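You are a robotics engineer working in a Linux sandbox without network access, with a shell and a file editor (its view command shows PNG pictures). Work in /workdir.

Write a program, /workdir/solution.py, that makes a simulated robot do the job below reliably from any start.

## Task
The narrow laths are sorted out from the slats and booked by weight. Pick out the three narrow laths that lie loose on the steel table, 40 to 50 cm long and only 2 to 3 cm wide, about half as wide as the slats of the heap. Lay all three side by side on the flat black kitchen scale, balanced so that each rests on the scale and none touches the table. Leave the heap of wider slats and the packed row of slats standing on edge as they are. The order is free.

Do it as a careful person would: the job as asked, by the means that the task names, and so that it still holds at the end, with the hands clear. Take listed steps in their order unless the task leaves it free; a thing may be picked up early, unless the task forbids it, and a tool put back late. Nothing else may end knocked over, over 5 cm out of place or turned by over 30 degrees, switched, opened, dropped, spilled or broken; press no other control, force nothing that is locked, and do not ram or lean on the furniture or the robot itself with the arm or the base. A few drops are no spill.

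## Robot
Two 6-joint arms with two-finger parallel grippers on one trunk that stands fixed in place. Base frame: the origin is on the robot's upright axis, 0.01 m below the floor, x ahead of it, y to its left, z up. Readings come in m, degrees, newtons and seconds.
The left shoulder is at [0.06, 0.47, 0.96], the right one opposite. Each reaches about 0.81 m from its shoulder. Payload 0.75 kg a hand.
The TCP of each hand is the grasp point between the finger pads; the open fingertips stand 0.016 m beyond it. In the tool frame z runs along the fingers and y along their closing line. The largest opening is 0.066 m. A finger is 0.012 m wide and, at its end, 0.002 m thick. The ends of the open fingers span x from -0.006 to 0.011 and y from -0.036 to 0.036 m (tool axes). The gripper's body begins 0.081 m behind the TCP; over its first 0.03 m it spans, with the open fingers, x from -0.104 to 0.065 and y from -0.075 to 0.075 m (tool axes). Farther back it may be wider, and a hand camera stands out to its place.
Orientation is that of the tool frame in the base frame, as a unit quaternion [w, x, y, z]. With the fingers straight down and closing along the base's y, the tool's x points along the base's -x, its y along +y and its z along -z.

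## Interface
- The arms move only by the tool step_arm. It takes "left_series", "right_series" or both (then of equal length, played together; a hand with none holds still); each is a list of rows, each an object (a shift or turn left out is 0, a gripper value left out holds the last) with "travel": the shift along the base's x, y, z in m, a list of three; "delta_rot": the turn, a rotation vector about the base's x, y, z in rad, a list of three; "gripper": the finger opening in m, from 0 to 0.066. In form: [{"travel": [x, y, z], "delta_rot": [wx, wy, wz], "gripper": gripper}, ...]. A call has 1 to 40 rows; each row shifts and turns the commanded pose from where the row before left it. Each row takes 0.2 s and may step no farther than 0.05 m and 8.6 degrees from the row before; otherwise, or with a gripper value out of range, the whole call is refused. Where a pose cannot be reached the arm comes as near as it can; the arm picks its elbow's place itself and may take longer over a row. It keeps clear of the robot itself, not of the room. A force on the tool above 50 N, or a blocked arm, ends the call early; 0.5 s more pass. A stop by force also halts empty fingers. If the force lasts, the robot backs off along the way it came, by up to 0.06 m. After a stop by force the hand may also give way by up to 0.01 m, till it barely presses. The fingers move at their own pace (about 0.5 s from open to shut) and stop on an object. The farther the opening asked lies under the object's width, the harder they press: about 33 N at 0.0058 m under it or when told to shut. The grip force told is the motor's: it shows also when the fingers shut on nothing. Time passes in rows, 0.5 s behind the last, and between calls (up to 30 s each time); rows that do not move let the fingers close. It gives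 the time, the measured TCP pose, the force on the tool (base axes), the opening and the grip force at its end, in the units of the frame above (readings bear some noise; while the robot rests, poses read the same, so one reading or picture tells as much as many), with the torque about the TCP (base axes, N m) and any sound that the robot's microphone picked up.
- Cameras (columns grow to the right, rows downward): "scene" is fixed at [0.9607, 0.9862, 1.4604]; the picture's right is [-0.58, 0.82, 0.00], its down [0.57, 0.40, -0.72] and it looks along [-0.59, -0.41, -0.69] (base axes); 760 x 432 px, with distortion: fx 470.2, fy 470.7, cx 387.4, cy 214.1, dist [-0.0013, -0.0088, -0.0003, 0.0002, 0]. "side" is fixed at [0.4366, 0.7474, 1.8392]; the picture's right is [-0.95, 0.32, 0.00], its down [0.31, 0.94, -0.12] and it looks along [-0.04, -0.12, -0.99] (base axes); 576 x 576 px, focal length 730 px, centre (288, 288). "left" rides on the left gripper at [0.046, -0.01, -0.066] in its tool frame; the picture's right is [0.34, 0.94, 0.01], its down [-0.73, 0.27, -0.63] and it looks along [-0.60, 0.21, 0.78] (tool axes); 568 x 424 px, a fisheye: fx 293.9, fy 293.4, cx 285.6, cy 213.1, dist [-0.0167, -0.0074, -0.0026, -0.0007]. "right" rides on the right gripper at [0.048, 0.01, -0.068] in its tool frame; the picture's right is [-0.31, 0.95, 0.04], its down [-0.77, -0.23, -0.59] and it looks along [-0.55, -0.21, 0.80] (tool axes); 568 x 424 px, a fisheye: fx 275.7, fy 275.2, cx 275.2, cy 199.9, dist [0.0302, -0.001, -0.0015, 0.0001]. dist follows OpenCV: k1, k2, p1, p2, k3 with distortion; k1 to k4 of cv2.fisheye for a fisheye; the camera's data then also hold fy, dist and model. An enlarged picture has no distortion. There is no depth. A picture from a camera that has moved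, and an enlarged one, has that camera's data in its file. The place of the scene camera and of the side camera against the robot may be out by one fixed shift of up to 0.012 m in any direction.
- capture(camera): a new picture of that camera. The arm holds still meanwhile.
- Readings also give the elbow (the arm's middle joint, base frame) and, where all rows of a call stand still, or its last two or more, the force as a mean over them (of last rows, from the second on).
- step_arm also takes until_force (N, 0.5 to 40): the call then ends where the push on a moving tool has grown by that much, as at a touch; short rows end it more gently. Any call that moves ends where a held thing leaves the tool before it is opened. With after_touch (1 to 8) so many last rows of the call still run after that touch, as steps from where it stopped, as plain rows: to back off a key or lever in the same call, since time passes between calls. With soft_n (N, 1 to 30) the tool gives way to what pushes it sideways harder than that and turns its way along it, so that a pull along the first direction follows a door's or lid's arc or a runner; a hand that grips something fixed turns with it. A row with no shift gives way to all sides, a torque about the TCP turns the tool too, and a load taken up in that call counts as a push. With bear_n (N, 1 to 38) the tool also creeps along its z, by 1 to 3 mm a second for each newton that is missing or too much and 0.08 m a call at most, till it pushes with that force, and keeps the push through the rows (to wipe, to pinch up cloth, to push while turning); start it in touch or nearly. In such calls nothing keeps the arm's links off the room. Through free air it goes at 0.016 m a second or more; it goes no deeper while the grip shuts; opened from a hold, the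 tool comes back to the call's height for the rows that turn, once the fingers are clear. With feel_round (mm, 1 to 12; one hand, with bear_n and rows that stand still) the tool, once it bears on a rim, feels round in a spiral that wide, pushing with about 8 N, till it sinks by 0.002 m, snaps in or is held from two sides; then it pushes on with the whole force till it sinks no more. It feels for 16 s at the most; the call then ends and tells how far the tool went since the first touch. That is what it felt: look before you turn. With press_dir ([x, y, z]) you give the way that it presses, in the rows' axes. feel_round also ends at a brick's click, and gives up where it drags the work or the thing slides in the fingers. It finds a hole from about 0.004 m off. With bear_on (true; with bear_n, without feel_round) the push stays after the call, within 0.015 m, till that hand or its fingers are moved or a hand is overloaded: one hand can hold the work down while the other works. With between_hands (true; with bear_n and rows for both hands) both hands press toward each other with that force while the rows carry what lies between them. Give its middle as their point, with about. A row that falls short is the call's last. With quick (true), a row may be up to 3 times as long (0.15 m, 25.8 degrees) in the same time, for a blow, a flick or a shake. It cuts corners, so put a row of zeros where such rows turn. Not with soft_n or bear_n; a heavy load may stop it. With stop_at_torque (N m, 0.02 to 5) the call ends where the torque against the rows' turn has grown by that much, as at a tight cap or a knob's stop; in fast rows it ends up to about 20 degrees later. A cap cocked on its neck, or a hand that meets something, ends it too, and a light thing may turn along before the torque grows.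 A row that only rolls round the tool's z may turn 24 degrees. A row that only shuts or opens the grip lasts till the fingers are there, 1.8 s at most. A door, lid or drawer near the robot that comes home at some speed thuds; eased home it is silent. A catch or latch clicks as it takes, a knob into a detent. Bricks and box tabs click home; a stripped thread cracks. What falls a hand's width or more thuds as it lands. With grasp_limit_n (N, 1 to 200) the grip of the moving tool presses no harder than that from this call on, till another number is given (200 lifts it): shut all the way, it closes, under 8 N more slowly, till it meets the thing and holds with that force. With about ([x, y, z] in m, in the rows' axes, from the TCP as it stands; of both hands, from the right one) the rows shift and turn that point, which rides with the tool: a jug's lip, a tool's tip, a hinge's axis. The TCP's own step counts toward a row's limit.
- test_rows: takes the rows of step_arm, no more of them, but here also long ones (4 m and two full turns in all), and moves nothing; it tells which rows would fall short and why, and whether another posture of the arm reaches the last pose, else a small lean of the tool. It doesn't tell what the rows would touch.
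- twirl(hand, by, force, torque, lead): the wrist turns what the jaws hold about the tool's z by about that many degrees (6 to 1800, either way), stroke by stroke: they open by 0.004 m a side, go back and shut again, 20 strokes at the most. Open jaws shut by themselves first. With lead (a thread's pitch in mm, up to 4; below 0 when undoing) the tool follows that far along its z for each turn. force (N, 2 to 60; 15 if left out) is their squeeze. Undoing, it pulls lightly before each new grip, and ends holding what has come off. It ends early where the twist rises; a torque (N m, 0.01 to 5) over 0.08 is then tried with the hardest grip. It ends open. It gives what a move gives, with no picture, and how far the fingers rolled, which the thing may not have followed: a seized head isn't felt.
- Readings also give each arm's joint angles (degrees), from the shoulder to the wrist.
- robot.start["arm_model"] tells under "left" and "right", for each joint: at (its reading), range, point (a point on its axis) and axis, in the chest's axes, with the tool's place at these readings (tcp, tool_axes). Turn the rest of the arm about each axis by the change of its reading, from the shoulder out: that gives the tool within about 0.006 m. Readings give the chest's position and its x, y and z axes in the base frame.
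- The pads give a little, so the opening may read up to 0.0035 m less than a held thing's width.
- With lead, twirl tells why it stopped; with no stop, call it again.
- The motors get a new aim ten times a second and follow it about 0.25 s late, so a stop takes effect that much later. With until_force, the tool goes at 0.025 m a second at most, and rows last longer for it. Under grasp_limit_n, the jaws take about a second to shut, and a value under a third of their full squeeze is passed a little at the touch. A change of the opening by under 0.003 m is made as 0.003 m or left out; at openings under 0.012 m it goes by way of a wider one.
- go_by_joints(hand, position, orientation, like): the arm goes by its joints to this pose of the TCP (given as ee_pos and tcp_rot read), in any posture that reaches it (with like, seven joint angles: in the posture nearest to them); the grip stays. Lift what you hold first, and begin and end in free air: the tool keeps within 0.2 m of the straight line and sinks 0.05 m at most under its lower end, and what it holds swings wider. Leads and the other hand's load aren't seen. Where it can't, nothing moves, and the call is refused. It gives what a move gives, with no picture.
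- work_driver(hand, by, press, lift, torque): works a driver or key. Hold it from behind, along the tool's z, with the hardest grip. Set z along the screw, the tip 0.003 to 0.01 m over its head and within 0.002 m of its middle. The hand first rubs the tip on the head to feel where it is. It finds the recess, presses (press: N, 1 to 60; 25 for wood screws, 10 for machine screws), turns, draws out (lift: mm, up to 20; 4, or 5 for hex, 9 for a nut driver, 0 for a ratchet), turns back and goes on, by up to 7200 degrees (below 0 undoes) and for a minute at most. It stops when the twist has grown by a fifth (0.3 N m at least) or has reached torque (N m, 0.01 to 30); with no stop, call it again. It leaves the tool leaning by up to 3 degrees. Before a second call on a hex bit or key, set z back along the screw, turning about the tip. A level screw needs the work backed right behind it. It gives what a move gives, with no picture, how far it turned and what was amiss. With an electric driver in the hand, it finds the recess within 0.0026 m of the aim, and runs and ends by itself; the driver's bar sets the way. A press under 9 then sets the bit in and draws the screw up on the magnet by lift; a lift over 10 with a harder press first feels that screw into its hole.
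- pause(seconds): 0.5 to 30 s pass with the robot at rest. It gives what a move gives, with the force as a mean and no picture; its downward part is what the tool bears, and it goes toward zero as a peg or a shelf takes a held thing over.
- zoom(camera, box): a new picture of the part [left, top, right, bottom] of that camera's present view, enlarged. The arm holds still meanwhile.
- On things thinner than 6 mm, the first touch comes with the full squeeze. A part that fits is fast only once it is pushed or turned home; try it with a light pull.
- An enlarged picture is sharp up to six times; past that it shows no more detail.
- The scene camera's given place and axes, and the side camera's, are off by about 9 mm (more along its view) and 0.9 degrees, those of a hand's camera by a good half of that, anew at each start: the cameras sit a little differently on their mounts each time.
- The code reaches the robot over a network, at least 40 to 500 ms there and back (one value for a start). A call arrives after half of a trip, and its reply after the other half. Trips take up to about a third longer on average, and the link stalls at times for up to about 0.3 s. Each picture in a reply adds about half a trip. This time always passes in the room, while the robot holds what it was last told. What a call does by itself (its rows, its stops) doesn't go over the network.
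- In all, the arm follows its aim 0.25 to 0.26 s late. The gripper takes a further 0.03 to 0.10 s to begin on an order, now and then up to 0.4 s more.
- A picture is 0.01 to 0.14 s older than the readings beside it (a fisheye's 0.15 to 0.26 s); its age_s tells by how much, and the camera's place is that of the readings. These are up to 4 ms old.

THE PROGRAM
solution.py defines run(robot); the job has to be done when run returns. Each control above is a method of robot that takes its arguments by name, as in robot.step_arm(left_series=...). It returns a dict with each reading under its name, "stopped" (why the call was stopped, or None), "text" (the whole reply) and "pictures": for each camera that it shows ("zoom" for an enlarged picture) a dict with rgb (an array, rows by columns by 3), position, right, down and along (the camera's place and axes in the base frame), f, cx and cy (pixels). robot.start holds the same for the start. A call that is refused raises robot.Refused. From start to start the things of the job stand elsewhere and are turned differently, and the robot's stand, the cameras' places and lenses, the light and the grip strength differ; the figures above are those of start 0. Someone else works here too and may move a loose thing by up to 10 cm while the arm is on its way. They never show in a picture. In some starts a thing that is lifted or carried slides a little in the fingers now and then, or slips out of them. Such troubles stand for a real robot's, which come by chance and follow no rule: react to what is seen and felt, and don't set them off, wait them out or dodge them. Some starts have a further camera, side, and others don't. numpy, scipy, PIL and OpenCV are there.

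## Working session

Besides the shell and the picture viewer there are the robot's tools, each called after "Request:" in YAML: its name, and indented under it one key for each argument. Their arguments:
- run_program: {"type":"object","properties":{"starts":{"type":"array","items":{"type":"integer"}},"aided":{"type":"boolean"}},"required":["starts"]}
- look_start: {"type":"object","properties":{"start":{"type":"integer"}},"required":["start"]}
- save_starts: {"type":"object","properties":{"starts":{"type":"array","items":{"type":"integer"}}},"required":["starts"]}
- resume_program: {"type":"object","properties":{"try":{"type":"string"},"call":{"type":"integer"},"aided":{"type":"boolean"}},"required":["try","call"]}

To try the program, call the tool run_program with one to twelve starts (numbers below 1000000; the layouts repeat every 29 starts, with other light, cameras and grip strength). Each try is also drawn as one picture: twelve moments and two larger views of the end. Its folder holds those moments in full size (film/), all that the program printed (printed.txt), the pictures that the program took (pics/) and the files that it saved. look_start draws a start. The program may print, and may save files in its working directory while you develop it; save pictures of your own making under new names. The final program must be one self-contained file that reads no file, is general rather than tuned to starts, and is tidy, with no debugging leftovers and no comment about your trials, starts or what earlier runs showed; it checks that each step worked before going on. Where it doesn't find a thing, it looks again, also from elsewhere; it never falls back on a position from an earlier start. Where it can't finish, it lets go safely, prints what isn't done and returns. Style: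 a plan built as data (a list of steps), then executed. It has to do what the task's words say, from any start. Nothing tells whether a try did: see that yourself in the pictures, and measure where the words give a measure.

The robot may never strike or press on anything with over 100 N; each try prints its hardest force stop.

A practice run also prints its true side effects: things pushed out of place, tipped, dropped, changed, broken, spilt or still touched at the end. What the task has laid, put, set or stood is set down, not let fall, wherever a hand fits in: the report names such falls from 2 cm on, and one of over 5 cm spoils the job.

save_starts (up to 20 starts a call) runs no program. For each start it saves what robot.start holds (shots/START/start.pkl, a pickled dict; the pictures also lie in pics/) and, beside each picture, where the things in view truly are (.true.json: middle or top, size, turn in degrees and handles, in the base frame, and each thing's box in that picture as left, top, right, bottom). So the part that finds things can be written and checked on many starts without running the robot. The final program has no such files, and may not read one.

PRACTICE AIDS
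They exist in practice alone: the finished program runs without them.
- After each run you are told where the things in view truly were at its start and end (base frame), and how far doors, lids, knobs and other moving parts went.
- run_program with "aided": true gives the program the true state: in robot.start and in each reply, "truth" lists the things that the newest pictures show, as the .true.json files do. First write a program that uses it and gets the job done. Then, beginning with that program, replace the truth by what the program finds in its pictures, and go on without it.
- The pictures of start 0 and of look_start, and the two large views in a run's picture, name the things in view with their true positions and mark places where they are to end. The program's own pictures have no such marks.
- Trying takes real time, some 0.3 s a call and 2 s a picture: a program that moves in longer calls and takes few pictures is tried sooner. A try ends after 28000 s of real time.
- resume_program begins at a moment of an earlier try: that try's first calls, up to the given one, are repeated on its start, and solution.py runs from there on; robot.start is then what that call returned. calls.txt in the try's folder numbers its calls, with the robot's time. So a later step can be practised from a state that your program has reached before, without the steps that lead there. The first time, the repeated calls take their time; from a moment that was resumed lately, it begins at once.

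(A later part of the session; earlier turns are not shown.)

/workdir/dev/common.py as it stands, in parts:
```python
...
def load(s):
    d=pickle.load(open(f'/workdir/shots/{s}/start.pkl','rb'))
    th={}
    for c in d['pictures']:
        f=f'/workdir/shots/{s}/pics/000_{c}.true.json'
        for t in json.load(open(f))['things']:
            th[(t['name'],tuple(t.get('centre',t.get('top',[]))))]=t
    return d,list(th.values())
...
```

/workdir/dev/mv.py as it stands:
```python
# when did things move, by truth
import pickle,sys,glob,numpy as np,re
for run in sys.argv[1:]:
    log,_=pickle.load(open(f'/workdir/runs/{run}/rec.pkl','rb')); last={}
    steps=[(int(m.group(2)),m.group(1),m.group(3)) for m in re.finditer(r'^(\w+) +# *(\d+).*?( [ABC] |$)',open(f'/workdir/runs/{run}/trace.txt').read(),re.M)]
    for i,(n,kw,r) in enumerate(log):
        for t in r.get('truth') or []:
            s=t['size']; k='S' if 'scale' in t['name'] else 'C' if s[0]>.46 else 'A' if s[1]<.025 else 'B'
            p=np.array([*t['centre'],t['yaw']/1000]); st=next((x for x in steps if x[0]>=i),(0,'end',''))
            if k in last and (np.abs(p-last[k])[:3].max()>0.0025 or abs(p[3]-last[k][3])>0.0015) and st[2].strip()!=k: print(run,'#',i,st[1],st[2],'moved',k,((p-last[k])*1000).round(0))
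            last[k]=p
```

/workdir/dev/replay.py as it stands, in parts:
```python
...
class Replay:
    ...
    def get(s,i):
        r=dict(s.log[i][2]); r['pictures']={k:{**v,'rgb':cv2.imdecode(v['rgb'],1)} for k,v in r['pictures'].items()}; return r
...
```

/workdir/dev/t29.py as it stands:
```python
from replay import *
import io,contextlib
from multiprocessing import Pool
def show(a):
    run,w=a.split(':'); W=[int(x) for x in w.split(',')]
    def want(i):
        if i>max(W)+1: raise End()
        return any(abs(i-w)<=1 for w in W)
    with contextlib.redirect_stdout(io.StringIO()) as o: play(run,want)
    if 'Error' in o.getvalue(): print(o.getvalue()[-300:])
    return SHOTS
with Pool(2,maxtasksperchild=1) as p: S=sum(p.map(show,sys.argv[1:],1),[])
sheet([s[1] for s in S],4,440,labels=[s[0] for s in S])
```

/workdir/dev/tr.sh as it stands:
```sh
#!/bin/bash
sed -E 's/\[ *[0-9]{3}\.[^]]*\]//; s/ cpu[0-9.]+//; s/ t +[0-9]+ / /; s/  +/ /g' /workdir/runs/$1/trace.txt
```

Request:
run_program:
  starts: [50,59,60,61,62,63,64,65,66,67,68]
  aided: true

```text
start 50: the program ran to its end; ended at 184 s after 166 calls; force stops 0; side effects: none; picture: runs/010_start50/film.png
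truly, at the start (base frame, m): narrow lath middle [0.596, 0.196, 0.794], turned 8.0 degrees; kitchen scale middle [0.617, 0.06, 0.792], turned -78.0 degrees; narrow lath middle [0.559, -0.087, 0.794], turned 0.0 degrees; narrow lath middle [0.565, -0.138, 0.792], turned 0.0 degrees; short wooden slat middle [0.419, 0.721, 0.91], turned 12.0 degrees; short wide slat middle [0.436, 0.668, 0.897], turned 12.0 degrees; stacked slat middle [0.503, 0.677, 0.861], turned 0.0 degrees; stacked slat middle [0.498, 0.793, 0.861], turned 0.0 degrees; stacked slat middle [0.509, 0.696, 0.861], turned 0.0 degrees; stacked slat middle [0.512, 0.773, 0.861], turned 0.0 degrees; stacked slat middle [0.519, 0.754, 0.861], turned 0.0 degrees; stacked slat middle [0.511, 0.812, 0.861], turned 0.0 degrees; stacked slat middle [0.529, 0.715, 0.861], turned 0.0 degrees; stacked slat middle [0.531, 0.735, 0.861], turned 0.0 degrees; stacked slat middle [0.509, 0.832, 0.861], turned 0.0 degrees; stacked slat middle [0.513, 0.618, 0.861], turned 0.0 degrees
truly, at the end (base frame, m): narrow lath middle [0.565, 0.117, 0.812], turned 13.0 degrees; kitchen scale middle [0.617, 0.06, 0.792], turned -78.0 degrees; narrow lath middle [0.552, 0.072, 0.812], turned 12.0 degrees; narrow lath middle [0.562, 0.032, 0.81], turned 12.0 degrees; short wide slat middle [0.436, 0.668, 0.897], turned 12.0 degrees; stacked slat middle [0.492, 0.421, 0.861], turned 0.0 degrees; stacked slat middle [0.501, 0.48, 0.862], turned 0.0 degrees; stacked slat middle [0.48, 0.382, 0.861], turned 0.0 degrees; stacked slat middle [0.504, 0.461, 0.862], turned 0.0 degrees; stacked slat middle [0.502, 0.441, 0.862], turned 0.0 degrees; stacked slat middle [0.508, 0.402, 0.861], turned 0.0 degrees; short wooden slat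 middle [0.419, 0.721, 0.91], turned 12.0 degrees; stacked slat middle [0.499, 0.361, 0.861], turned 0.0 degrees; stacked slat middle [0.526, 0.519, 0.861], turned 0.0 degrees; stacked slat middle [0.495, 0.342, 0.862], turned 0.0 degrees; stacked slat middle [0.523, 0.539, 0.861], turned 0.0 degrees
truly, parts that move: kitchen scale tare button slides from 0 (shut) to 2 (open) mm: -0 at the start, -0 to -0 on the way, -0 at the end
The three laths lie side by side on the scale.

start 59: the program ran to its end; ended at 255 s after 191 calls; force stops 0; side effects: none; picture: runs/010_start59/film.png
truly, at the start (base frame, m): narrow lath middle [0.562, 0.292, 0.782], turned -10.0 degrees; kitchen scale middle [0.585, 0.144, 0.781], turned -94.0 degrees; narrow lath middle [0.536, 0.01, 0.783], turned 0.0 degrees; narrow lath middle [0.536, -0.051, 0.78], turned -1.0 degrees; wood crumb middle [0.418, 0.201, 0.773], turned -31.0 degrees; stacked slat middle [0.499, 0.41, 0.85], turned -1.0 degrees; wood crumb middle [0.447, 0.122, 0.773], turned -47.0 degrees; stacked slat middle [0.475, 0.43, 0.851], turned -1.0 degrees; wood splinter middle [0.529, 0.254, 0.773], turned -83.0 degrees; kitchen scale tare button middle [0.495, 0.094, 0.791], slid to -0.0 (shut 0.0, open 0.002); stacked slat middle [0.48, 0.449, 0.85], turned -1.0 degrees; stacked slat middle [0.461, 0.47, 0.85], turned -1.0 degrees; stacked slat middle [0.502, 0.41, 0.798], turned -1.0 degrees; stacked slat middle [0.509, 0.429, 0.798], turned -1.0 degrees; stacked slat middle [0.489, 0.489, 0.85], turned -1.0 degrees; stacked slat middle [0.498, 0.449, 0.798], turned -1.0 degrees
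truly, at the end (base frame, m): narrow lath middle [0.58, 0.209, 0.8], turned -4.0 degrees; kitchen scale middle [0.585, 0.144, 0.781], turned -94.0 degrees; narrow lath middle [0.577, 0.169, 0.801], turned -5.0 degrees; narrow lath middle [0.525, 0.13, 0.798], turned -4.0 degrees; stacked slat middle [0.461, 0.47, 0.85], turned -1.0 degrees; stacked slat middle [0.474, 0.509, 0.85], turned -1.0 degrees; stacked slat middle [0.475, 0.43, 0.851], turned -1.0 degrees; stacked slat middle [0.48, 0.449, 0.85], turned -1.0 degrees; stacked slat middle [0.489, 0.489, 0.85], turned -1.0 degrees; stacked slat middle [0.484, 0.529, 0.85], turned -1.0 degrees; stacked slat middle [0.487, 0.548, 0.85], turned -1.0 degrees; stacked slat middle [0.484, 0.568, 0.85], turned -1.0 degrees; stacked slat middle [0.499, 0.41, 0.85], turned -1.0 degrees; stacked slat middle [0.509, 0.606, 0.85], turned -1.0 degrees; stacked slat middle [0.521, 0.586, 0.849], turned -1.0 degrees; stacked slat middle [0.479, 0.469, 0.798], turned -1.0 degrees
truly, parts that move: kitchen scale tare button slides from 0 (shut) to 2 (open) mm: -0 at the start, -0 to -0 on the way, -0 at the end
The three laths lie side by side on the scale.

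start 60: the program ran to its end; ended at 281 s after 195 calls; force stops 0; side effects: none; picture: runs/010_start60/film.png
truly, at the start (base frame, m): narrow lath middle [0.592, 0.24, 0.788], turned -9.0 degrees; kitchen scale middle [0.593, 0.111, 0.786], turned -87.0 degrees; narrow lath middle [0.553, -0.019, 0.789], turned 176.0 degrees; narrow lath middle [0.538, -0.083, 0.786], turned -5.0 degrees; wood crumb middle [0.416, 0.09, 0.779], turned -91.0 degrees; wood crumb middle [0.424, 0.09, 0.779], turned -83.0 degrees; wood splinter middle [0.529, 0.199, 0.779], turned -74.0 degrees; kitchen scale tare button middle [0.51, 0.051, 0.797], slid to -0.0 (shut 0.0, open 0.002); stacked slat middle [0.531, 0.38, 0.856], turned -5.0 degrees; stacked slat middle [0.509, 0.401, 0.857], turned -5.0 degrees; stacked slat middle [0.515, 0.42, 0.856], turned -5.0 degrees; stacked slat middle [0.534, 0.379, 0.803], turned -5.0 degrees; stacked slat middle [0.497, 0.442, 0.855], turned -5.0 degrees; stacked slat middle [0.542, 0.398, 0.803], turned -5.0 degrees; stacked slat middle [0.533, 0.418, 0.803], turned -5.0 degrees; stacked slat middle [0.526, 0.459, 0.856], turned -5.0 degrees
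truly, at the end (base frame, m): narrow lath middle [0.583, 0.173, 0.806], turned 1.0 degrees; kitchen scale middle [0.593, 0.111, 0.786], turned -87.0 degrees; narrow lath middle [0.592, 0.134, 0.807], turned -177.0 degrees; narrow lath middle [0.591, 0.095, 0.804], turned 3.0 degrees; stacked slat middle [0.497, 0.442, 0.855], turned -5.0 degrees; stacked slat middle [0.513, 0.48, 0.856], turned -5.0 degrees; stacked slat middle [0.509, 0.401, 0.857], turned -5.0 degrees; stacked slat middle [0.515, 0.42, 0.856], turned -5.0 degrees; stacked slat middle [0.524, 0.499, 0.856], turned -5.0 degrees; stacked slat middle [0.526, 0.459, 0.856], turned -5.0 degrees; stacked slat middle [0.528, 0.519, 0.856], turned -5.0 degrees; stacked slat middle [0.526, 0.538, 0.856], turned -5.0 degrees; stacked slat middle [0.531, 0.38, 0.856], turned -5.0 degrees; stacked slat middle [0.554, 0.575, 0.856], turned -5.0 degrees; stacked slat middle [0.565, 0.554, 0.855], turned -5.0 degrees; stacked slat middle [0.515, 0.44, 0.803], turned -5.0 degrees
truly, parts that move: kitchen scale tare button slides from 0 (shut) to 2 (open) mm: -0 at the start, -0 to -0 on the way, -0 at the end
The three laths lie side by side on the scale.

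start 61: the program ran to its end; ended at 145 s after 145 calls; force stops 0; side effects: none; picture: runs/010_start61/film.png
truly, at the start (base frame, m): narrow lath middle [0.516, 0.479, 0.791], turned -13.0 degrees; kitchen scale middle [0.529, 0.321, 0.79], turned -86.0 degrees; narrow lath middle [0.494, 0.172, 0.792], turned -9.0 degrees; narrow lath middle [0.471, 0.107, 0.789], turned -6.0 degrees; stacked slat middle [0.452, 0.59, 0.859], turned -3.0 degrees; stacked slat middle [0.428, 0.61, 0.86], turned -3.0 degrees; stacked slat middle [0.434, 0.629, 0.859], turned -3.0 degrees; wood splinter middle [0.507, 0.424, 0.782], turned -91.0 degrees; wood crumb middle [0.369, 0.302, 0.782], turned -51.0 degrees; stacked slat middle [0.454, 0.589, 0.807], turned -3.0 degrees; stacked slat middle [0.416, 0.65, 0.859], turned -3.0 degrees; wood crumb middle [0.379, 0.284, 0.782], turned -25.0 degrees; kitchen scale tare button middle [0.448, 0.259, 0.8], slid to -0.0 (shut 0.0, open 0.002); stacked slat middle [0.462, 0.608, 0.807], turned -3.0 degrees; stacked slat middle [0.444, 0.669, 0.859], turned -3.0 degrees; stacked slat middle [0.452, 0.628, 0.807], turned -3.0 degrees
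truly, at the end (base frame, m): narrow lath middle [0.524, 0.385, 0.809], turned 4.0 degrees; kitchen scale middle [0.529, 0.321, 0.79], turned -86.0 degrees; narrow lath middle [0.526, 0.349, 0.81], turned 3.0 degrees; narrow lath middle [0.511, 0.304, 0.807], turned 4.0 degrees; stacked slat middle [0.428, 0.61, 0.86], turned -3.0 degrees; stacked slat middle [0.452, 0.59, 0.859], turned -3.0 degrees; stacked slat middle [0.434, 0.629, 0.859], turned -3.0 degrees; stacked slat middle [0.416, 0.65, 0.859], turned -3.0 degrees; stacked slat middle [0.444, 0.669, 0.859], turned -3.0 degrees; stacked slat middle [0.43, 0.689, 0.859], turned -3.0 degrees; stacked slat middle [0.454, 0.589, 0.807], turned -3.0 degrees; stacked slat middle [0.462, 0.608, 0.807], turned -3.0 degrees; stacked slat middle [0.441, 0.708, 0.859], turned -3.0 degrees; wood crumb middle [0.369, 0.302, 0.782], turned -51.0 degrees; stacked slat middle [0.452, 0.628, 0.807], turned -3.0 degrees; stacked slat middle [0.434, 0.649, 0.807], turned -3.0 degrees
truly, parts that move: kitchen scale tare button slides from 0 (shut) to 2 (open) mm: -0 at the start, -0 to -0 on the way, -0 at the end
The three laths lie side by side on the scale.

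start 62: the program ran to its end; ended at 158 s after 145 calls; force stops 0; side effects: none; picture: runs/010_start62/film.png
truly, at the start (base frame, m): narrow lath middle [0.546, 0.497, 0.787], turned 11.0 degrees; kitchen scale middle [0.577, 0.349, 0.786], turned -82.0 degrees; narrow lath middle [0.537, 0.217, 0.788], turned 178.0 degrees; narrow lath middle [0.511, 0.165, 0.785], turned -3.0 degrees; wood crumb middle [0.409, 0.368, 0.778], turned -65.0 degrees; stacked slat middle [0.466, 0.648, 0.856], turned -3.0 degrees; stacked slat middle [0.489, 0.627, 0.855], turned -3.0 degrees; wooden slat middle [0.573, -0.018, 0.796], turned 16.0 degrees; stacked slat middle [0.471, 0.667, 0.855], turned -3.0 degrees; stacked slat middle [0.453, 0.688, 0.855], turned -3.0 degrees; stacked slat middle [0.492, 0.627, 0.803], turned -3.0 degrees; wood crumb middle [0.448, 0.286, 0.778], turned -95.0 degrees; stacked slat middle [0.499, 0.646, 0.803], turned -3.0 degrees; stacked slat middle [0.482, 0.706, 0.855], turned -3.0 degrees; stacked slat middle [0.49, 0.666, 0.803], turned -3.0 degrees; stacked slat middle [0.467, 0.727, 0.855], turned -3.0 degrees
truly, at the end (base frame, m): narrow lath middle [0.559, 0.411, 0.805], turned 8.0 degrees; kitchen scale middle [0.577, 0.349, 0.786], turned -82.0 degrees; narrow lath middle [0.574, 0.375, 0.806], turned -172.0 degrees; narrow lath middle [0.55, 0.328, 0.803], turned 8.0 degrees; stacked slat middle [0.466, 0.648, 0.856], turned -3.0 degrees; stacked slat middle [0.489, 0.627, 0.855], turned -3.0 degrees; stacked slat middle [0.471, 0.667, 0.855], turned -3.0 degrees; stacked slat middle [0.453, 0.688, 0.855], turned -3.0 degrees; stacked slat middle [0.482, 0.706, 0.855], turned -3.0 degrees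; wood splinter middle [0.509, 0.446, 0.778], turned -73.0 degrees; stacked slat middle [0.467, 0.727, 0.855], turned -3.0 degrees; stacked slat middle [0.492, 0.627, 0.803], turned -3.0 degrees; stacked slat middle [0.499, 0.646, 0.803], turned -3.0 degrees; wood crumb middle [0.448, 0.286, 0.778], turned -95.0 degrees; stacked slat middle [0.49, 0.666, 0.803], turned -3.0 degrees; stacked slat middle [0.478, 0.746, 0.855], turned -3.0 degrees
truly, parts that move: kitchen scale tare button slides from 0 (shut) to 2 (open) mm: -0 at the start, -0 to -0 on the way, -0 at the end
The three laths lie side by side on the scale.

start 63: the program ran to its end; ended at 330 s after 209 calls; force stops 0; side effects: none; picture: runs/010_start63/film.png
truly, at the start (base frame, m): narrow lath middle [0.586, 0.179, 0.789], turned 15.0 degrees; kitchen scale middle [0.587, 0.013, 0.787], turned -95.0 degrees; narrow lath middle [0.563, -0.119, 0.789], turned -3.0 degrees; narrow lath middle [0.546, -0.186, 0.787], turned -178.0 degrees; short wooden slat middle [0.409, 0.697, 0.905], turned 11.0 degrees; short wide slat middle [0.425, 0.644, 0.892], turned 11.0 degrees; stacked slat middle [0.492, 0.651, 0.856], turned -1.0 degrees; stacked slat middle [0.498, 0.67, 0.856], turned -1.0 degrees; stacked slat middle [0.489, 0.767, 0.856], turned -1.0 degrees; stacked slat middle [0.503, 0.747, 0.856], turned -1.0 degrees; stacked slat middle [0.51, 0.728, 0.856], turned -1.0 degrees; stacked slat middle [0.518, 0.689, 0.856], turned -1.0 degrees; stacked slat middle [0.522, 0.709, 0.856], turned -1.0 degrees; stacked slat middle [0.502, 0.786, 0.856], turned -1.0 degrees; stacked slat middle [0.501, 0.592, 0.856], turned -1.0 degrees; stacked slat middle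 [0.501, 0.806, 0.856], turned -1.0 degrees
truly, at the end (base frame, m): narrow lath middle [0.583, 0.081, 0.807], turned -7.0 degrees; kitchen scale middle [0.587, 0.013, 0.787], turned -95.0 degrees; narrow lath middle [0.577, 0.038, 0.807], turned -6.0 degrees; narrow lath middle [0.525, 0.002, 0.805], turned 176.0 degrees; short wide slat middle [0.425, 0.644, 0.892], turned 11.0 degrees; stacked slat middle [0.486, 0.455, 0.857], turned -1.0 degrees; stacked slat middle [0.489, 0.435, 0.857], turned -1.0 degrees; stacked slat middle [0.477, 0.396, 0.857], turned -1.0 degrees; stacked slat middle [0.487, 0.415, 0.857], turned -1.0 degrees; short wooden slat middle [0.409, 0.697, 0.905], turned 11.0 degrees; stacked slat middle [0.464, 0.356, 0.856], turned -1.0 degrees; stacked slat middle [0.512, 0.493, 0.856], turned -1.0 degrees; stacked slat middle [0.496, 0.553, 0.856], turned -1.0 degrees; stacked slat middle [0.51, 0.513, 0.856], turned -1.0 degrees; stacked slat middle [0.491, 0.376, 0.856], turned -1.0 degrees; stacked slat middle [0.524, 0.473, 0.856], turned -1.0 degrees
truly, parts that move: kitchen scale tare button slides from 0 (shut) to 2 (open) mm: -0 at the start, -0 to -0 on the way, -0 at the end
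The three laths lie side by side on the scale.

start 64: the program ran to its end; ended at 265 s after 207 calls; force stops 0; side effects: none; picture: runs/010_start64/film.png
truly, at the start (base frame, m): narrow lath middle [0.562, 0.202, 0.782], turned -17.0 degrees; kitchen scale middle [0.578, 0.032, 0.78], turned -95.0 degrees; narrow lath middle [0.548, -0.088, 0.782], turned 176.0 degrees; narrow lath middle [0.528, -0.147, 0.78], turned -2.0 degrees; kitchen scale tare button middle [0.487, -0.016, 0.79], slid to -0.0 (shut 0.0, open 0.002); wood crumb middle [0.431, 0.056, 0.773], turned -86.0 degrees; stacked slat middle [0.472, 0.335, 0.85], turned -2.0 degrees; stacked slat middle [0.495, 0.315, 0.849], turned -2.0 degrees; wood crumb middle [0.462, 0.052, 0.773], turned -98.0 degrees; wooden slat middle [0.594, -0.328, 0.791], turned 17.0 degrees; stacked slat middle [0.477, 0.354, 0.85], turned -2.0 degrees; stacked slat middle [0.458, 0.375, 0.849], turned -2.0 degrees; stacked slat middle [0.498, 0.315, 0.797], turned -2.0 degrees; stacked slat middle [0.486, 0.394, 0.849], turned -2.0 degrees; wood splinter middle [0.553, 0.155, 0.773], turned -21.0 degrees; stacked slat middle [0.505, 0.334, 0.797], turned -2.0 degrees
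truly, at the end (base frame, m): narrow lath middle [0.554, 0.105, 0.8], turned -6.0 degrees; kitchen scale middle [0.578, 0.032, 0.78], turned -95.0 degrees; narrow lath middle [0.538, 0.061, 0.8], turned 175.0 degrees; narrow lath middle [0.515, 0.02, 0.798], turned -4.0 degrees; short wide slat middle [0.422, 0.662, 0.885], turned 11.0 degrees; stacked slat middle [0.471, 0.414, 0.85], turned -2.0 degrees; stacked slat middle [0.482, 0.472, 0.85], turned -2.0 degrees; stacked slat middle [0.484, 0.453, 0.85], turned -2.0 degrees; stacked slat middle [0.482, 0.433, 0.85], turned -2.0 degrees; stacked slat middle [0.458, 0.375, 0.849], turned -2.0 degrees; stacked slat middle [0.486, 0.394, 0.849], turned -2.0 degrees; short wooden slat middle [0.407, 0.715, 0.898], turned 11.0 degrees; stacked slat middle [0.507, 0.511, 0.849], turned -2.0 degrees; stacked slat middle [0.477, 0.354, 0.85], turned -2.0 degrees; stacked slat middle [0.506, 0.531, 0.849], turned -2.0 degrees; stacked slat middle [0.492, 0.571, 0.849], turned -2.0 degrees
truly, parts that move: kitchen scale tare button slides from 0 (shut) to 2 (open) mm: -0 at the start, -0 to -0 on the way, -0 at the end
The three laths lie side by side on the scale.

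start 65: the program ran to its end; ended at 270 s after 231 calls; force stops 0; side effects: none; picture: runs/010_start65/film.png
truly, at the start (base frame, m): narrow lath middle [0.597, 0.163, 0.792], turned -25.0 degrees; kitchen scale middle [0.597, 0.008, 0.79], turned -101.0 degrees; narrow lath middle [0.558, -0.126, 0.792], turned 176.0 degrees; narrow lath middle [0.538, -0.184, 0.79], turned -6.0 degrees; kitchen scale tare button middle [0.502, -0.03, 0.8], slid to -0.0 (shut 0.0, open 0.002); wood crumb middle [0.42, 0.063, 0.783], turned -98.0 degrees; wood splinter middle [0.493, 0.131, 0.783], turned -86.0 degrees; stacked slat middle [0.516, 0.3, 0.86], turned -6.0 degrees; stacked slat middle [0.538, 0.279, 0.859], turned -6.0 degrees; stacked slat middle [0.522, 0.319, 0.86], turned -6.0 degrees; stacked slat middle [0.506, 0.341, 0.859], turned -6.0 degrees; wooden slat middle [0.59, -0.37, 0.801], turned 13.0 degrees; stacked slat middle [0.541, 0.278, 0.807], turned -6.0 degrees; stacked slat middle [0.535, 0.358, 0.86], turned -6.0 degrees; stacked slat middle [0.521, 0.379, 0.86], turned -6.0 degrees; stacked slat middle [0.549, 0.297, 0.807], turned -6.0 degrees
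truly, at the end (base frame, m): narrow lath middle [0.591, 0.081, 0.81], turned -11.0 degrees; kitchen scale middle [0.597, 0.008, 0.79], turned -101.0 degrees; narrow lath middle [0.603, 0.036, 0.81], turned 169.0 degrees; narrow lath middle [0.535, 0.005, 0.808], turned -11.0 degrees; stacked slat middle [0.521, 0.379, 0.86], turned -6.0 degrees; stacked slat middle [0.536, 0.437, 0.86], turned -6.0 degrees; stacked slat middle [0.506, 0.341, 0.859], turned -6.0 degrees; stacked slat middle [0.537, 0.417, 0.86], turned -6.0 degrees; stacked slat middle [0.533, 0.398, 0.86], turned -6.0 degrees; stacked slat middle [0.535, 0.358, 0.86], turned -6.0 degrees; stacked slat middle [0.553, 0.534, 0.859], turned -6.0 degrees; stacked slat middle [0.522, 0.319, 0.86], turned -6.0 degrees; stacked slat middle [0.565, 0.473, 0.86], turned -6.0 degrees; stacked slat middle [0.564, 0.493, 0.859], turned -6.0 degrees; stacked slat middle [0.516, 0.301, 0.86], turned -6.0 degrees; stacked slat middle [0.575, 0.452, 0.859], turned -6.0 degrees
truly, parts that move: kitchen scale tare button slides from 0 (shut) to 2 (open) mm: -0 at the start, -0 to -0 on the way, -0 at the end
Setback at straddle: the fingers did not get down beside the lath
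The three laths lie side by side on the scale.

start 66: the program ran to its end; ended at 162 s after 156 calls; force stops 0; side effects: none; picture: runs/010_start66/film.png
truly, at the start (base frame, m): narrow lath middle [0.565, 0.296, 0.784], turned 7.0 degrees; kitchen scale middle [0.593, 0.152, 0.782], turned -95.0 degrees; narrow lath middle [0.56, 0.026, 0.784], turned 1.0 degrees; narrow lath middle [0.534, -0.041, 0.782], turned -2.0 degrees; stacked slat middle [0.503, 0.421, 0.851], turned -2.0 degrees; stacked slat middle [0.48, 0.441, 0.852], turned -2.0 degrees; stacked slat middle [0.485, 0.46, 0.852], turned -2.0 degrees; stacked slat middle [0.467, 0.481, 0.851], turned -2.0 degrees; stacked slat middle [0.506, 0.42, 0.799], turned -2.0 degrees; stacked slat middle [0.494, 0.5, 0.851], turned -2.0 degrees; stacked slat middle [0.513, 0.439, 0.799], turned -2.0 degrees; stacked slat middle [0.503, 0.459, 0.799], turned -2.0 degrees; wood crumb middle [0.446, 0.156, 0.775], turned -40.0 degrees; stacked slat middle [0.48, 0.52, 0.852], turned -2.0 degrees; stacked slat middle [0.484, 0.48, 0.799], turned -2.0 degrees; wood crumb middle [0.445, 0.133, 0.775], turned -61.0 degrees
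truly, at the end (base frame, m): narrow lath middle [0.589, 0.22, 0.802], turned -5.0 degrees; kitchen scale middle [0.593, 0.152, 0.782], turned -95.0 degrees; narrow lath middle [0.584, 0.18, 0.802], turned -6.0 degrees; narrow lath middle [0.532, 0.14, 0.8], turned -5.0 degrees; stacked slat middle [0.467, 0.481, 0.851], turned -2.0 degrees; stacked slat middle [0.48, 0.441, 0.852], turned -2.0 degrees; stacked slat middle [0.485, 0.46, 0.852], turned -2.0 degrees; stacked slat middle [0.48, 0.52, 0.852], turned -2.0 degrees; stacked slat middle [0.494, 0.5, 0.851], turned -2.0 degrees; stacked slat middle [0.49, 0.539, 0.852], turned -2.0 degrees; stacked slat middle [0.503, 0.421, 0.851], turned -2.0 degrees; stacked slat middle [0.493, 0.559, 0.852], turned -2.0 degrees; stacked slat middle [0.491, 0.578, 0.852], turned -2.0 degrees; stacked slat middle [0.484, 0.48, 0.799], turned -2.0 degrees; stacked slat middle [0.517, 0.617, 0.851], turned -2.0 degrees; stacked slat middle [0.528, 0.596, 0.851], turned -2.0 degrees
truly, parts that move: kitchen scale tare button slides from 0 (shut) to 2 (open) mm: -0 at the start, -0 to -0 on the way, -0 at the end
The three laths lie side by side on the scale.

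start 67: the program ran to its end; ended at 319 s after 259 calls; force stops 0; side effects: none; picture: runs/010_start67/film.png
truly, at the start (base frame, m): narrow lath middle [0.608, 0.232, 0.784], turned 7.0 degrees; kitchen scale middle [0.63, 0.087, 0.782], turned -94.0 degrees; narrow lath middle [0.624, -0.055, 0.784], turned 2.0 degrees; narrow lath middle [0.608, -0.114, 0.782], turned 4.0 degrees; stacked slat middle [0.503, 0.36, 0.852], turned 4.0 degrees; stacked slat middle [0.529, 0.342, 0.851], turned 4.0 degrees; stacked slat middle [0.506, 0.379, 0.852], turned 4.0 degrees; stacked slat middle [0.486, 0.398, 0.851], turned 4.0 degrees; stacked slat middle [0.532, 0.342, 0.799], turned 4.0 degrees; wood crumb middle [0.459, 0.109, 0.775], turned -94.0 degrees; wood splinter middle [0.507, 0.144, 0.775], turned -95.0 degrees; stacked slat middle [0.512, 0.42, 0.851], turned 4.0 degrees; stacked slat middle [0.495, 0.438, 0.852], turned 4.0 degrees; stacked slat middle [0.537, 0.362, 0.799], turned 4.0 degrees; stacked slat middle [0.525, 0.38, 0.799], turned 4.0 degrees; stacked slat middle [0.504, 0.399, 0.799], turned 4.0 degrees
truly, at the end (base frame, m): narrow lath middle [0.645, 0.133, 0.802], turned -6.0 degrees; kitchen scale middle [0.648, 0.063, 0.782], turned -95.0 degrees; narrow lath middle [0.614, 0.096, 0.802], turned -8.0 degrees; narrow lath middle [0.588, 0.053, 0.8], turned -5.0 degrees; short wide slat middle [0.421, 0.681, 0.887], turned 17.0 degrees; stacked slat middle [0.495, 0.438, 0.852], turned 4.0 degrees; stacked slat middle [0.5, 0.498, 0.852], turned 4.0 degrees; stacked slat middle [0.486, 0.398, 0.851], turned 4.0 degrees; stacked slat middle [0.504, 0.479, 0.852], turned 4.0 degrees; stacked slat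 middle [0.504, 0.459, 0.852], turned 4.0 degrees; stacked slat middle [0.512, 0.42, 0.851], turned 4.0 degrees; stacked slat middle [0.506, 0.379, 0.852], turned 4.0 degrees; stacked slat middle [0.521, 0.538, 0.851], turned 4.0 degrees; stacked slat middle [0.503, 0.36, 0.852], turned 4.0 degrees; stacked slat middle [0.518, 0.558, 0.851], turned 4.0 degrees; stacked slat middle [0.5, 0.597, 0.851], turned 4.0 degrees
truly, parts that move: kitchen scale tare button slides from 0 (shut) to 2 (open) mm: -0 at the start, -0 to -0 on the way, -0 at the end
Setback at hover: the place is no longer free
The three laths lie side by side on the scale.

start 68: the program ran to its end; ended at 329 s after 278 calls; force stops 0; side effects: none; picture: runs/010_start68/film.png
truly, at the start (base frame, m): narrow lath middle [0.575, 0.144, 0.795], turned 13.0 degrees; kitchen scale middle [0.572, -0.009, 0.794], turned -90.0 degrees; narrow lath middle [0.54, -0.141, 0.796], turned -4.0 degrees; narrow lath middle [0.513, -0.188, 0.793], turned -5.0 degrees; wood crumb middle [0.406, 0.052, 0.786], turned -99.0 degrees; wood crumb middle [0.449, 0.001, 0.786], turned -102.0 degrees; kitchen scale tare button middle [0.486, -0.063, 0.804], slid to -0.0 (shut 0.0, open 0.002); stacked slat middle [0.503, 0.275, 0.863], turned -5.0 degrees; stacked slat middle [0.48, 0.296, 0.864], turned -5.0 degrees; stacked slat middle [0.486, 0.315, 0.863], turned -5.0 degrees; wood splinter middle [0.565, 0.097, 0.786], turned -29.0 degrees; stacked slat middle [0.469, 0.336, 0.863], turned -5.0 degrees; stacked slat middle [0.506, 0.274, 0.811], turned -5.0 degrees; stacked slat middle [0.514, 0.293, 0.811], turned -5.0 degrees; stacked slat middle [0.505, 0.313, 0.811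], turned -5.0 degrees; stacked slat middle [0.497, 0.354, 0.863], turned -5.0 degrees
truly, at the end (base frame, m): narrow lath middle [0.577, 0.055, 0.813], turned 0.0 degrees; kitchen scale middle [0.572, -0.009, 0.794], turned -90.0 degrees; narrow lath middle [0.531, 0.014, 0.814], turned -1.0 degrees; narrow lath middle [0.523, -0.028, 0.811], turned 0.0 degrees; stacked slat middle [0.497, 0.433, 0.863], turned -5.0 degrees; stacked slat middle [0.499, 0.413, 0.863], turned -5.0 degrees; stacked slat middle [0.484, 0.375, 0.863], turned -5.0 degrees; stacked slat middle [0.495, 0.394, 0.863], turned -5.0 degrees; stacked slat middle [0.469, 0.336, 0.863], turned -5.0 degrees; stacked slat middle [0.512, 0.531, 0.862], turned -5.0 degrees; stacked slat middle [0.525, 0.47, 0.863], turned -5.0 degrees; stacked slat middle [0.524, 0.49, 0.863], turned -5.0 degrees; stacked slat middle [0.497, 0.354, 0.863], turned -5.0 degrees; stacked slat middle [0.536, 0.449, 0.862], turned -5.0 degrees; stacked slat middle [0.486, 0.315, 0.863], turned -5.0 degrees; stacked slat middle [0.541, 0.509, 0.862], turned -5.0 degrees
truly, parts that move: kitchen scale tare button slides from 0 (shut) to 2 (open) mm: -0 at the start, -0 to -0 on the way, -0 at the end
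The three laths lie side by side on the scale.
```

```bash
cd /workdir/dev; OMP_NUM_THREADS=1 python replay.py 009_start50 | tail -22 | grep File | cut -c1-200; for s in 65 67 68; do echo == $s; bash tr.sh 010_start$s | grep -vE '^(hover|grip|lower)' | cut -c1-125 | head -40; done; python mv.py $(cd ../runs; ls -d 010*) | cut -c1-200 | head -30
```

```text
  File "/workdir/dev/p6_job.py", line 21, in hand_view
  File "/workdir/dev/p2_fit.py", line 349, in find_mount
  File "/workdir/dev/p2_fit.py", line 295, in best_trial
  File "/workdir/dev/p2_fit.py", line 346, in score
  File "/workdir/dev/p2_fit.py", line 313, in contrast
  File "/workdir/dev/p0_head.py", line 70, in sample
== 65
survey # 19 F23 tab+3
 B ( -12 -139 0 7.3) p-0.1 r-0.5 TRUE ( -13 -139 0 7.0) tilt 0
 C ( -20 -200 -0 5.0) p-0.1 r-0.4 TRUE ( -21 -200 1 5.0) tilt 0
 A ( -29 151 1 -13.6) p-0.0 r 0.0 TRUE ( -30 152 1 -14.0) tilt 0
 PLAN B right d0.04 p10 r 0 (-112 -124 0 0.3)
 PLAN B left d0.05 p35 r -7 ( 0 26 18 0.0)
 PLAN C right d0.05 p35 r 10 ( -60 -16 18 0.0)
 PLAN A left d0.05 p25 r 0 ( -10 66 18 0.0)
straddle # 33 F24 r r0.553 z 19 w51.0 tab+4 B ( -12 -138 0 7.3) p-0.1 r-0.3 TRUE ( -13 -139 0 7.0) tilt 0
lift # 40 F 9 r r0.556 z 36 w27.3 tab+4 B ( -12 -139 16 7.5) p 0.3 r 0.3 TRUE ( -13 -140 17 7.0) tilt 0
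carry # 47 F28 r r0.519 z 40 w27.3 tab+3 B (-114 -123 21 0.6) p-0.1 r-0.0 TRUE (-114 -124 22 1.0) tilt 1
release # 57 F 9 r r0.533 z101 w66.1 tab+4 B (-113 -125 0 0.4) p-0.1 r 0.1 TRUE (-113 -126 0 0.0) tilt 0
straddle # 72 F15 l r0.567 z 24 w51.0 tab+3 B (-113 -125 0 0.3) p-0.1 r 0.1 TRUE (-113 -126 0 0.0) tilt 0
lift # 78 F30 l r0.569 z 60 w27.3 tab+2 B (-113 -126 37 0.3) p-0.0 r-6.4 TRUE (-113 -125 38 0.0) tilt 6
carry # 87 F31 l r0.545 z 64 w27.3 tab+2 B ( -1 28 41 0.2) p 0.3 r-7.7 TRUE ( -1 29 41 0.0) tilt 8
release # 97 F10 l r0.554 z119 w66.1 tab+2 B ( 0 29 19 0.3) p-0.0 r 0.2 TRUE ( 1 29 18 0.0) tilt 0
straddle #113 F 9 r r0.420 z 24 w51.0 tab+2 C ( -22 -200 -0 4.8) p-0.0 r-0.4 TRUE ( -21 -200 1 5.0) tilt 0
lift #120 F15 r r0.420 z 62 w27.3 tab+2 C ( -22 -201 39 4.4) p 0.0 r 8.7 TRUE ( -22 -202 39 4.0) tilt 9
carry #131 F28 r r0.568 z 57 w27.3 tab+2 C ( -59 -18 34 -0.2) p 0.4 r 9.7 TRUE ( -59 -20 33 0.0) tilt 10
release #141 F10 r r0.580 z121 w66.1 tab+2 C ( -60 -15 18 0.3) p-0.0 r-0.0 TRUE ( -60 -15 19 0.0) tilt 0
straddle #157 F41 l r0.492 z 46 w44.9 tab+2 A ( -29 151 0 -13.8) p-0.0 r 0.0 TRUE ( -30 152 1 -14.0) tilt 0
Setback at straddle: the fingers did not get down beside the lath
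recover #160 F10 l r0.504 z107 w66.1 tab+2 A ( -29 151 0 -13.8) p-0.0 r 0.0 TRUE ( -30 152 1 -14.0) tilt 0
survey #177 F25 tab+2
 B ( -0 29 19 0.5) p-0.0 r 0.4 TRUE ( 1 29 18 0.0) tilt 0
 C ( -60 -15 18 0.6) p-0.0 r-0.1 TRUE ( -60 -15 19 0.0) tilt 0
 A ( -30 152 0 -13.5) p-0.0 r 0.1 TRUE ( -30 152 1 -14.0) tilt 0
 PLAN A left d0.02 p30 r 0 ( -20 70 17 0.0)
straddle #190 F15 l r0.505 z 25 w44.9 tab+2 A ( -30 152 0 -13.5) p-0.0 r 0.0 TRUE ( -30 152 1 -14.0) tilt 0
lift #196 F11 l r0.510 z 60 w21.2 tab+2 A ( -28 154 33 -13.3) p 1.4 r 0.3 TRUE ( -28 154 33 -13.0) tilt 1
carry #203 F28 l r0.557 z 62 w21.2 tab+2 A ( -20 69 35 -0.6) p 0.5 r 0.9 TRUE ( -20 68 35 -1.0) tilt 0
release #214 F10 l r0.566 z124 w66.1 tab+2 A ( -20 70 18 0.1) p 0.0 r-0.2 TRUE ( -20 71 19 0.0) tilt 0
survey #231 F24 tab+2
 B ( 0 29 18 0.5) p-0.0 r 0.3 TRUE ( 1 29 18 0.0) tilt 0
 C ( -60 -15 18 0.6) p-0.0 r-0.1 TRUE ( -60 -15 19 0.0) tilt 0
 A ( -20 71 18 0.2) p-0.0 r-0.1 TRUE ( -20 71 19 0.0) tilt 0
The three laths lie side by side on the scale.
== 67
survey # 17 F23 tab+1
 A ( -31 143 1 10.8) p-0.2 r 0.0 TRUE ( -32 143 1 11.0) tilt 0
 B ( 4 -142 0 5.5) p-0.1 r 0.4 TRUE ( 4 -142 0 6.0) tilt 0
 C ( -9 -202 0 7.6) p-0.1 r-0.1 TRUE ( -8 -202 1 8.0) tilt 0
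 PLAN A left d0.04 p20 r 0 ( -10 66 18 0.0)
 PLAN B right d0.10 p25 r 0 ( -96 -127 0 -1.5)
 PLAN B left d0.05 p35 r -2 ( 0 26 18 0.0)
 PLAN C right d0.06 p20 r 2 ( -89 -142 0 -6.4)
 PLAN C left d0.05 p35 r -5 ( -60 -16 18 0.0)
 SCALE MOVED ( 18 -24 0 -0.8)
straddle # 30 F 9 l r0.503 z 20 w45.6 tab+0 A ( -53 165 1 11.6) p-0.2 r-0.0 TRUE ( -55 165 1 12.0) tilt 0
lift # 37 F12 l r0.509 z 53 w21.4 tab+0 A ( -54 165 34 11.2) p 0.5 r-0.3 TRUE ( -56 165 33 12.0) tilt 1
carry # 46 F35 l r0.581 z 55 w21.2 tab+0 A ( -10 64 37 -0.2) p-0.5 r-0.4 TRUE ( -11 64 36 0.0) tilt 0
release # 56 F32 l r0.586 z121 w66.0 tab+0 A ( -9 66 18 -0.1) p-0.3 r-0.6 TRUE ( -10 66 19 0.0) tilt 0
Setback at hover: the place is no longer free
recover # 64 F 0 r r0.565 z 92 w66.0 tab+0 B ( -14 -120 0 6.4) p-0.1 r 0.3 TRUE ( -14 -120 0 7.0) tilt 0
survey # 79 F25 tab+1
 A ( -9 66 19 0.4) p-0.2 r-0.5 TRUE ( -10 66 19 0.0) tilt 0
 B ( -14 -119 0 6.7) p-0.1 r 0.2 TRUE ( -14 -120 0 7.0) tilt 0
 C ( -25 -180 0 8.7) p-0.1 r-0.0 TRUE ( -24 -180 1 9.0) tilt 0
 PLAN B right d0.10 p25 r 0 (-114 -119 0 -0.3)
 PLAN B left d0.05 p35 r -5 ( -40 26 17 0.0)
 PLAN C right d0.06 p15 r 2 (-105 -135 0 -5.3)
 PLAN C left d0.05 p35 r -7 ( -60 -16 17 0.0)
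straddle # 93 F14 r r0.557 z 21 w52.0 tab+1 B ( -14 -119 0 6.7) p-0.1 r 0.2 TRUE ( -14 -120 0 7.0) tilt 0
lift #100 F17 r r0.559 z 37 w27.6 tab+1 B ( -14 -118 18 7.0) p-0.5 r 0.1 TRUE ( -15 -119 18 7.0) tilt 0
carry #107 F28 r r0.524 z 41 w27.6 tab+1 B (-116 -120 20 -0.4) p-0.2 r 0.0 TRUE (-116 -121 20 0.0) tilt 0
release #117 F12 r r0.539 z105 w66.0 tab+1 B (-111 -118 -0 -0.2) p-0.1 r-0.3 TRUE (-111 -118 0 0.0) tilt 0
straddle #132 F29 l r0.572 z 27 w52.0 tab+1 B (-111 -118 0 -0.1) p-0.1 r-0.2 TRUE (-111 -118 0 0.0) tilt 0
lift #139 F28 l r0.572 z 63 w27.6 tab+1 B (-112 -119 37 -0.2) p 0.0 r-5.6 TRUE (-111 -117 37 0.0) tilt 5
carry #148 F33 l r0.522 z 68 w27.6 tab+0 B ( -38 26 43 0.3) p 0.2 r-3.9 TRUE ( -39 28 42 0.0) tilt 5
release #160 F10 l r0.527 z122 w66.0 tab+0 B ( -38 26 18 -0.1) p-0.2 r-0.3 TRUE ( -38 26 18 0.0) tilt 0
straddle #176 F18 r r0.551 z 19 w51.0 tab+1 C ( -26 -180 -0 8.7) p-0.1 r-0.0 TRUE ( -24 -180 1 9.0) tilt 0
lift #183 F10 r r0.555 z 39 w27.6 tab+1 C ( -26 -180 20 8.4) p 0.1 r 2.0 TRUE ( -24 -180 21 9.0) tilt 1
carry #192 F26 r r0.551 z 45 w27.6 tab+1 C (-104 -133 26 -5.5) p-0.6 r 2.9 TRUE (-104 -134 27 -5.0) tilt 2
release #202 F 9 r r0.565 z106 w65.6 tab+1 C (-105 -134 -0 -5.0) p-0.0 r 0.4 TRUE (-104 -135 1 -5.0) tilt 0
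straddle #218 F31 l r0.573 z 23 w51.0 tab+1 C (-105 -134 -0 -5.0) p-0.0 r 0.3 TRUE (-104 -135 1 -5.0) tilt 0
lift #225 F11 l r0.574 z 62 w27.6 tab+1 C (-104 -136 40 -5.4) p 0.4 r-8.5 TRUE (-103 -134 39 -5.0) tilt 7
carry #235 F32 l r0.524 z 70 w27.6 tab+1 C ( -58 -16 49 0.1) p-0.8 r-7.3 TRUE ( -58 -15 48 0.0) tilt 7
release #245 F10 l r0.533 z121 w66.0 tab+1 C ( -60 -15 18 0.4) p-0.1 r-0.2 TRUE ( -59 -15 19 0.0) tilt 0
== 68
survey # 42 F24 tab-8
 A ( -1 154 0 13.2) p-0.2 r 0.5 TRUE ( 3 153 -0 13.0) tilt 0
 B ( -33 -135 0 -3.7) p-0.2 r-2.8 TRUE ( -32 -132 0 -4.0) tilt 0
 PLAN A left d0.04 p35 r -2 ( -20 22 18 0.0)
 PLAN B right d0.03 p30 r 2 ( -30 -17 18 0.0)
straddle # 56 F12 l r0.500 z 20 w45.9 tab-3 A ( -4 152 0 13.2) p-0.3 r 0.2 TRUE ( 3 153 -0 13.0) tilt 0
lift # 63 F10 l r0.503 z 55 w21.1 tab-2 A ( -4 153 37 13.5) p-0.5 r-2.5 TRUE ( 3 155 36 13.0) tilt 3
carry # 72 F30 l r0.565 z 59 w21.1 tab-3 A ( -18 21 40 -0.1) p 0.4 r-2.6 TRUE ( -11 21 37 0.0) tilt 3
release # 84 F14 l r0.571 z118 w66.0 tab-2 A ( -20 21 18 -0.7) p-0.2 r-0.1 TRUE ( -13 21 17 0.0) tilt 0
straddle #100 F15 r r0.473 z 21 w49.8 tab+0 B ( -32 -134 -0 -3.7) p-0.1 r-4.2 TRUE ( -30 -134 0 -3.0) tilt 0
lift #106 F 9 r r0.479 z 56 w27.4 tab+1 B ( -32 -131 33 -3.3) p 0.6 r-0.8 TRUE ( -30 -132 34 -2.0) tilt 1
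carry #113 F23 r r0.551 z 57 w27.4 tab+1 B ( -30 -18 35 -0.6) p 0.8 r 2.0 TRUE ( -30 -20 35 1.0) tilt 4
release #123 F 8 r r0.558 z119 w66.0 tab+1 B ( -31 -17 17 0.5) p 0.1 r-1.4 TRUE ( -31 -18 18 1.0) tilt 0
survey #141 F25 tab+1
 A ( -17 20 18 -0.3) p-0.2 r 0.3 TRUE ( -13 21 17 0.0) tilt 0
 B ( -31 -19 17 1.1) p-0.0 r-1.4 TRUE ( -31 -18 18 1.0) tilt 0
 C ( -57 -185 0 -3.8) p 0.0 r-2.2 TRUE ( -56 -184 -0 -3.0) tilt 0
 PLAN A left d0.04 p35 r -2 ( 0 64 18 0.0)
 PLAN B right d0.03 p35 r 7 ( -40 25 18 0.0)
 PLAN C right d0.01 p30 r 2 ( -50 -17 18 0.0)
straddle #155 F11 l r0.560 z 40 w31.0 tab+1 A ( -17 20 18 -0.1) p-0.2 r 0.3 TRUE ( -13 21 17 0.0) tilt 0
lift #162 F16 l r0.559 z 59 w21.5 tab+1 A ( -15 21 37 -1.0) p 0.1 r-0.5 TRUE ( -10 21 36 0.0) tilt 2
carry #168 F30 l r0.534 z 57 w21.5 tab+1 A ( -1 63 36 0.4) p 0.3 r-2.9 TRUE ( 3 63 34 1.0) tilt 4
release #178 F16 l r0.541 z115 w66.0 tab+1 A ( 1 65 19 -0.3) p-0.0 r 0.8 TRUE ( 5 65 17 0.0) tilt 0
straddle #194 F13 r r0.533 z 42 w51.2 tab+0 B ( -30 -21 18 1.6) p 0.0 r-1.2 TRUE ( -31 -21 18 2.0) tilt 0
lift #201 F21 r r0.534 z 59 w27.4 tab+0 B ( -31 -21 39 1.0) p 0.6 r 7.1 TRUE ( -31 -24 38 1.0) tilt 8
carry #207 F26 r r0.565 z 61 w27.4 tab+0 B ( -38 27 41 0.2) p-0.7 r 6.9 TRUE ( -38 24 40 1.0) tilt 8
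release #217 F10 r r0.573 z118 w66.0 tab-0 B ( -41 21 18 0.1) p 0.0 r-0.8 TRUE ( -41 23 18 -1.0) tilt 0
 SCALE MOVED ( -0 -2 0 0.9)
straddle #231 F14 r r0.438 z 23 w50.2 tab+0 C ( -60 -183 -1 -4.7) p 0.0 r-4.6 TRUE ( -59 -182 -0 -4.0) tilt 0
lift #237 F10 r r0.443 z 63 w27.4 tab+1 C ( -59 -180 35 -4.8) p-0.0 r-1.7 TRUE ( -58 -180 35 -5.0) tilt 1
carry #249 F23 r r0.554 z 64 w27.4 tab+1 C ( -49 -17 32 -0.6) p 0.5 r 2.0 TRUE ( -48 -17 33 0.0) tilt 5
release #260 F 9 r r0.561 z118 w66.0 tab+1 C ( -50 -18 17 -0.2) p 0.0 r-1.0 TRUE ( -49 -19 18 0.0) tilt 0
survey #278 F25 tab+1
 A ( 9 65 18 -0.4) p-0.1 r 0.9 TRUE ( 5 64 17 0.0) tilt 0
 B ( -41 23 17 -0.5) p-0.1 r-0.4 TRUE ( -41 23 18 -1.0) tilt 0
 C ( -50 -19 17 -0.0) p 0.1 r-1.6 TRUE ( -49 -19 18 0.0) tilt 0
The three laths lie side by side on the scale.
010_start59 # 131 release  C  moved B [ 0.  3.  0. -1.]
010_start59 # 170 release  A  moved B [ 0. -3.  0.  0.]
010_start60 # 137 release  C  moved B [-1.  5.  0. -1.]
010_start60 # 174 release  A  moved B [ 1. -7.  0.  1.]
010_start61 # 128 release  C  moved B [ 0.  4.  0. -1.]
010_start63 # 136 release  B  moved A [ 1.  4.  0. -2.]
010_start64 # 135 release  B  moved A [ 0.  5.  0. -2.]
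010_start67 # 24 straddle  A  moved S [ 18. -24.   0.  -1.]
010_start67 # 153 release  B  moved A [ 1.  3.  0. -1.]
010_start67 # 237 lower  C  moved B [ 1.  2.  0. -2.]
010_start68 # 100 straddle  B  moved C [ 0. -3.  0.  1.]
```

```bash
cd /workdir/dev; grep -E '^ *(15[0-9]) ' ../runs/010_start65/calls.txt | cut -c1-150; python - <<'E'
import pickle,numpy as np
log,_=pickle.load(open('/workdir/runs/010_start65/rec.pkl','rb'))
for i in range(146,161):
    n,k,r=log[i]; print(i,n,r.get('left_ee_pos'),r.get('left_force'),r.get('left_ft_torque'))
E
python t29.py 010_start65:152 010_start65:186
```

```text
150 172.9 s step_arm
151 174.1 s pause
152 174.2 s capture
153 174.5 s zoom
154 174.7 s zoom
155 176.1 s step_arm
156 177.6 s step_arm
157 179.1 s step_arm
158 180.9 s step_arm
159 182.7 s step_arm
146 pause [0.5501, 0.1919, 0.8712] [5.4, -1.9, 6.3] [0.04, 0.33, 0.02]
147 capture None None None
148 zoom None None None
149 zoom None None None
150 step_arm [0.5476, 0.1949, 0.8308] [0.9, 0.7, 5.3] [0.1, 0.32, 0.01]
151 pause [0.5475, 0.1949, 0.8305] [1.9, -0.3, 4.9] [0.09, 0.31, 0.0]
152 capture None None None
153 zoom None None None
154 zoom None None None
155 step_arm [0.549, 0.1956, 0.8218] [-7.4, 3.0, 5.5] [0.47, 0.21, 0.03]
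156 step_arm [0.5585, 0.1888, 0.8236] [-1.8, -3.2, 27.2] [1.97, -0.04, 0.84]
157 step_arm [0.5584, 0.1882, 0.8237] [-15.2, 2.9, 37.6] [2.66, -0.04, 0.87]
158 step_arm [0.5505, 0.1964, 0.8215] [-0.2, 0.1, -1.6] [0.41, -0.1, -0.31]
159 step_arm [0.5538, 0.1904, 0.8857] [-2.8, 3.0, -8.7] [-0.26, -0.19, 0.07]
160 step_arm [0.5538, 0.1904, 0.886] [4.8, -3.0, 0.1] [0.02, 0.1, 0.03]Traceback (most recent call last):
  File "/workdir/dev/t29.py", line 13, in <module>
    sheet([s[1] for s in S],4,440,labels=[s[0] for s in S])
    ~~~~~^^^^^^^^^^^^^^^^^^^^^^^^^^^^^^^^^^^^^^^^^^^^^^^^^^
  File "/workdir/dev/common.py", line 13, in sheet
    h=int(w*ims[0].shape[0]/ims[0].shape[1]); out=[]
            ~~~^^^
IndexError: list index out of range
```

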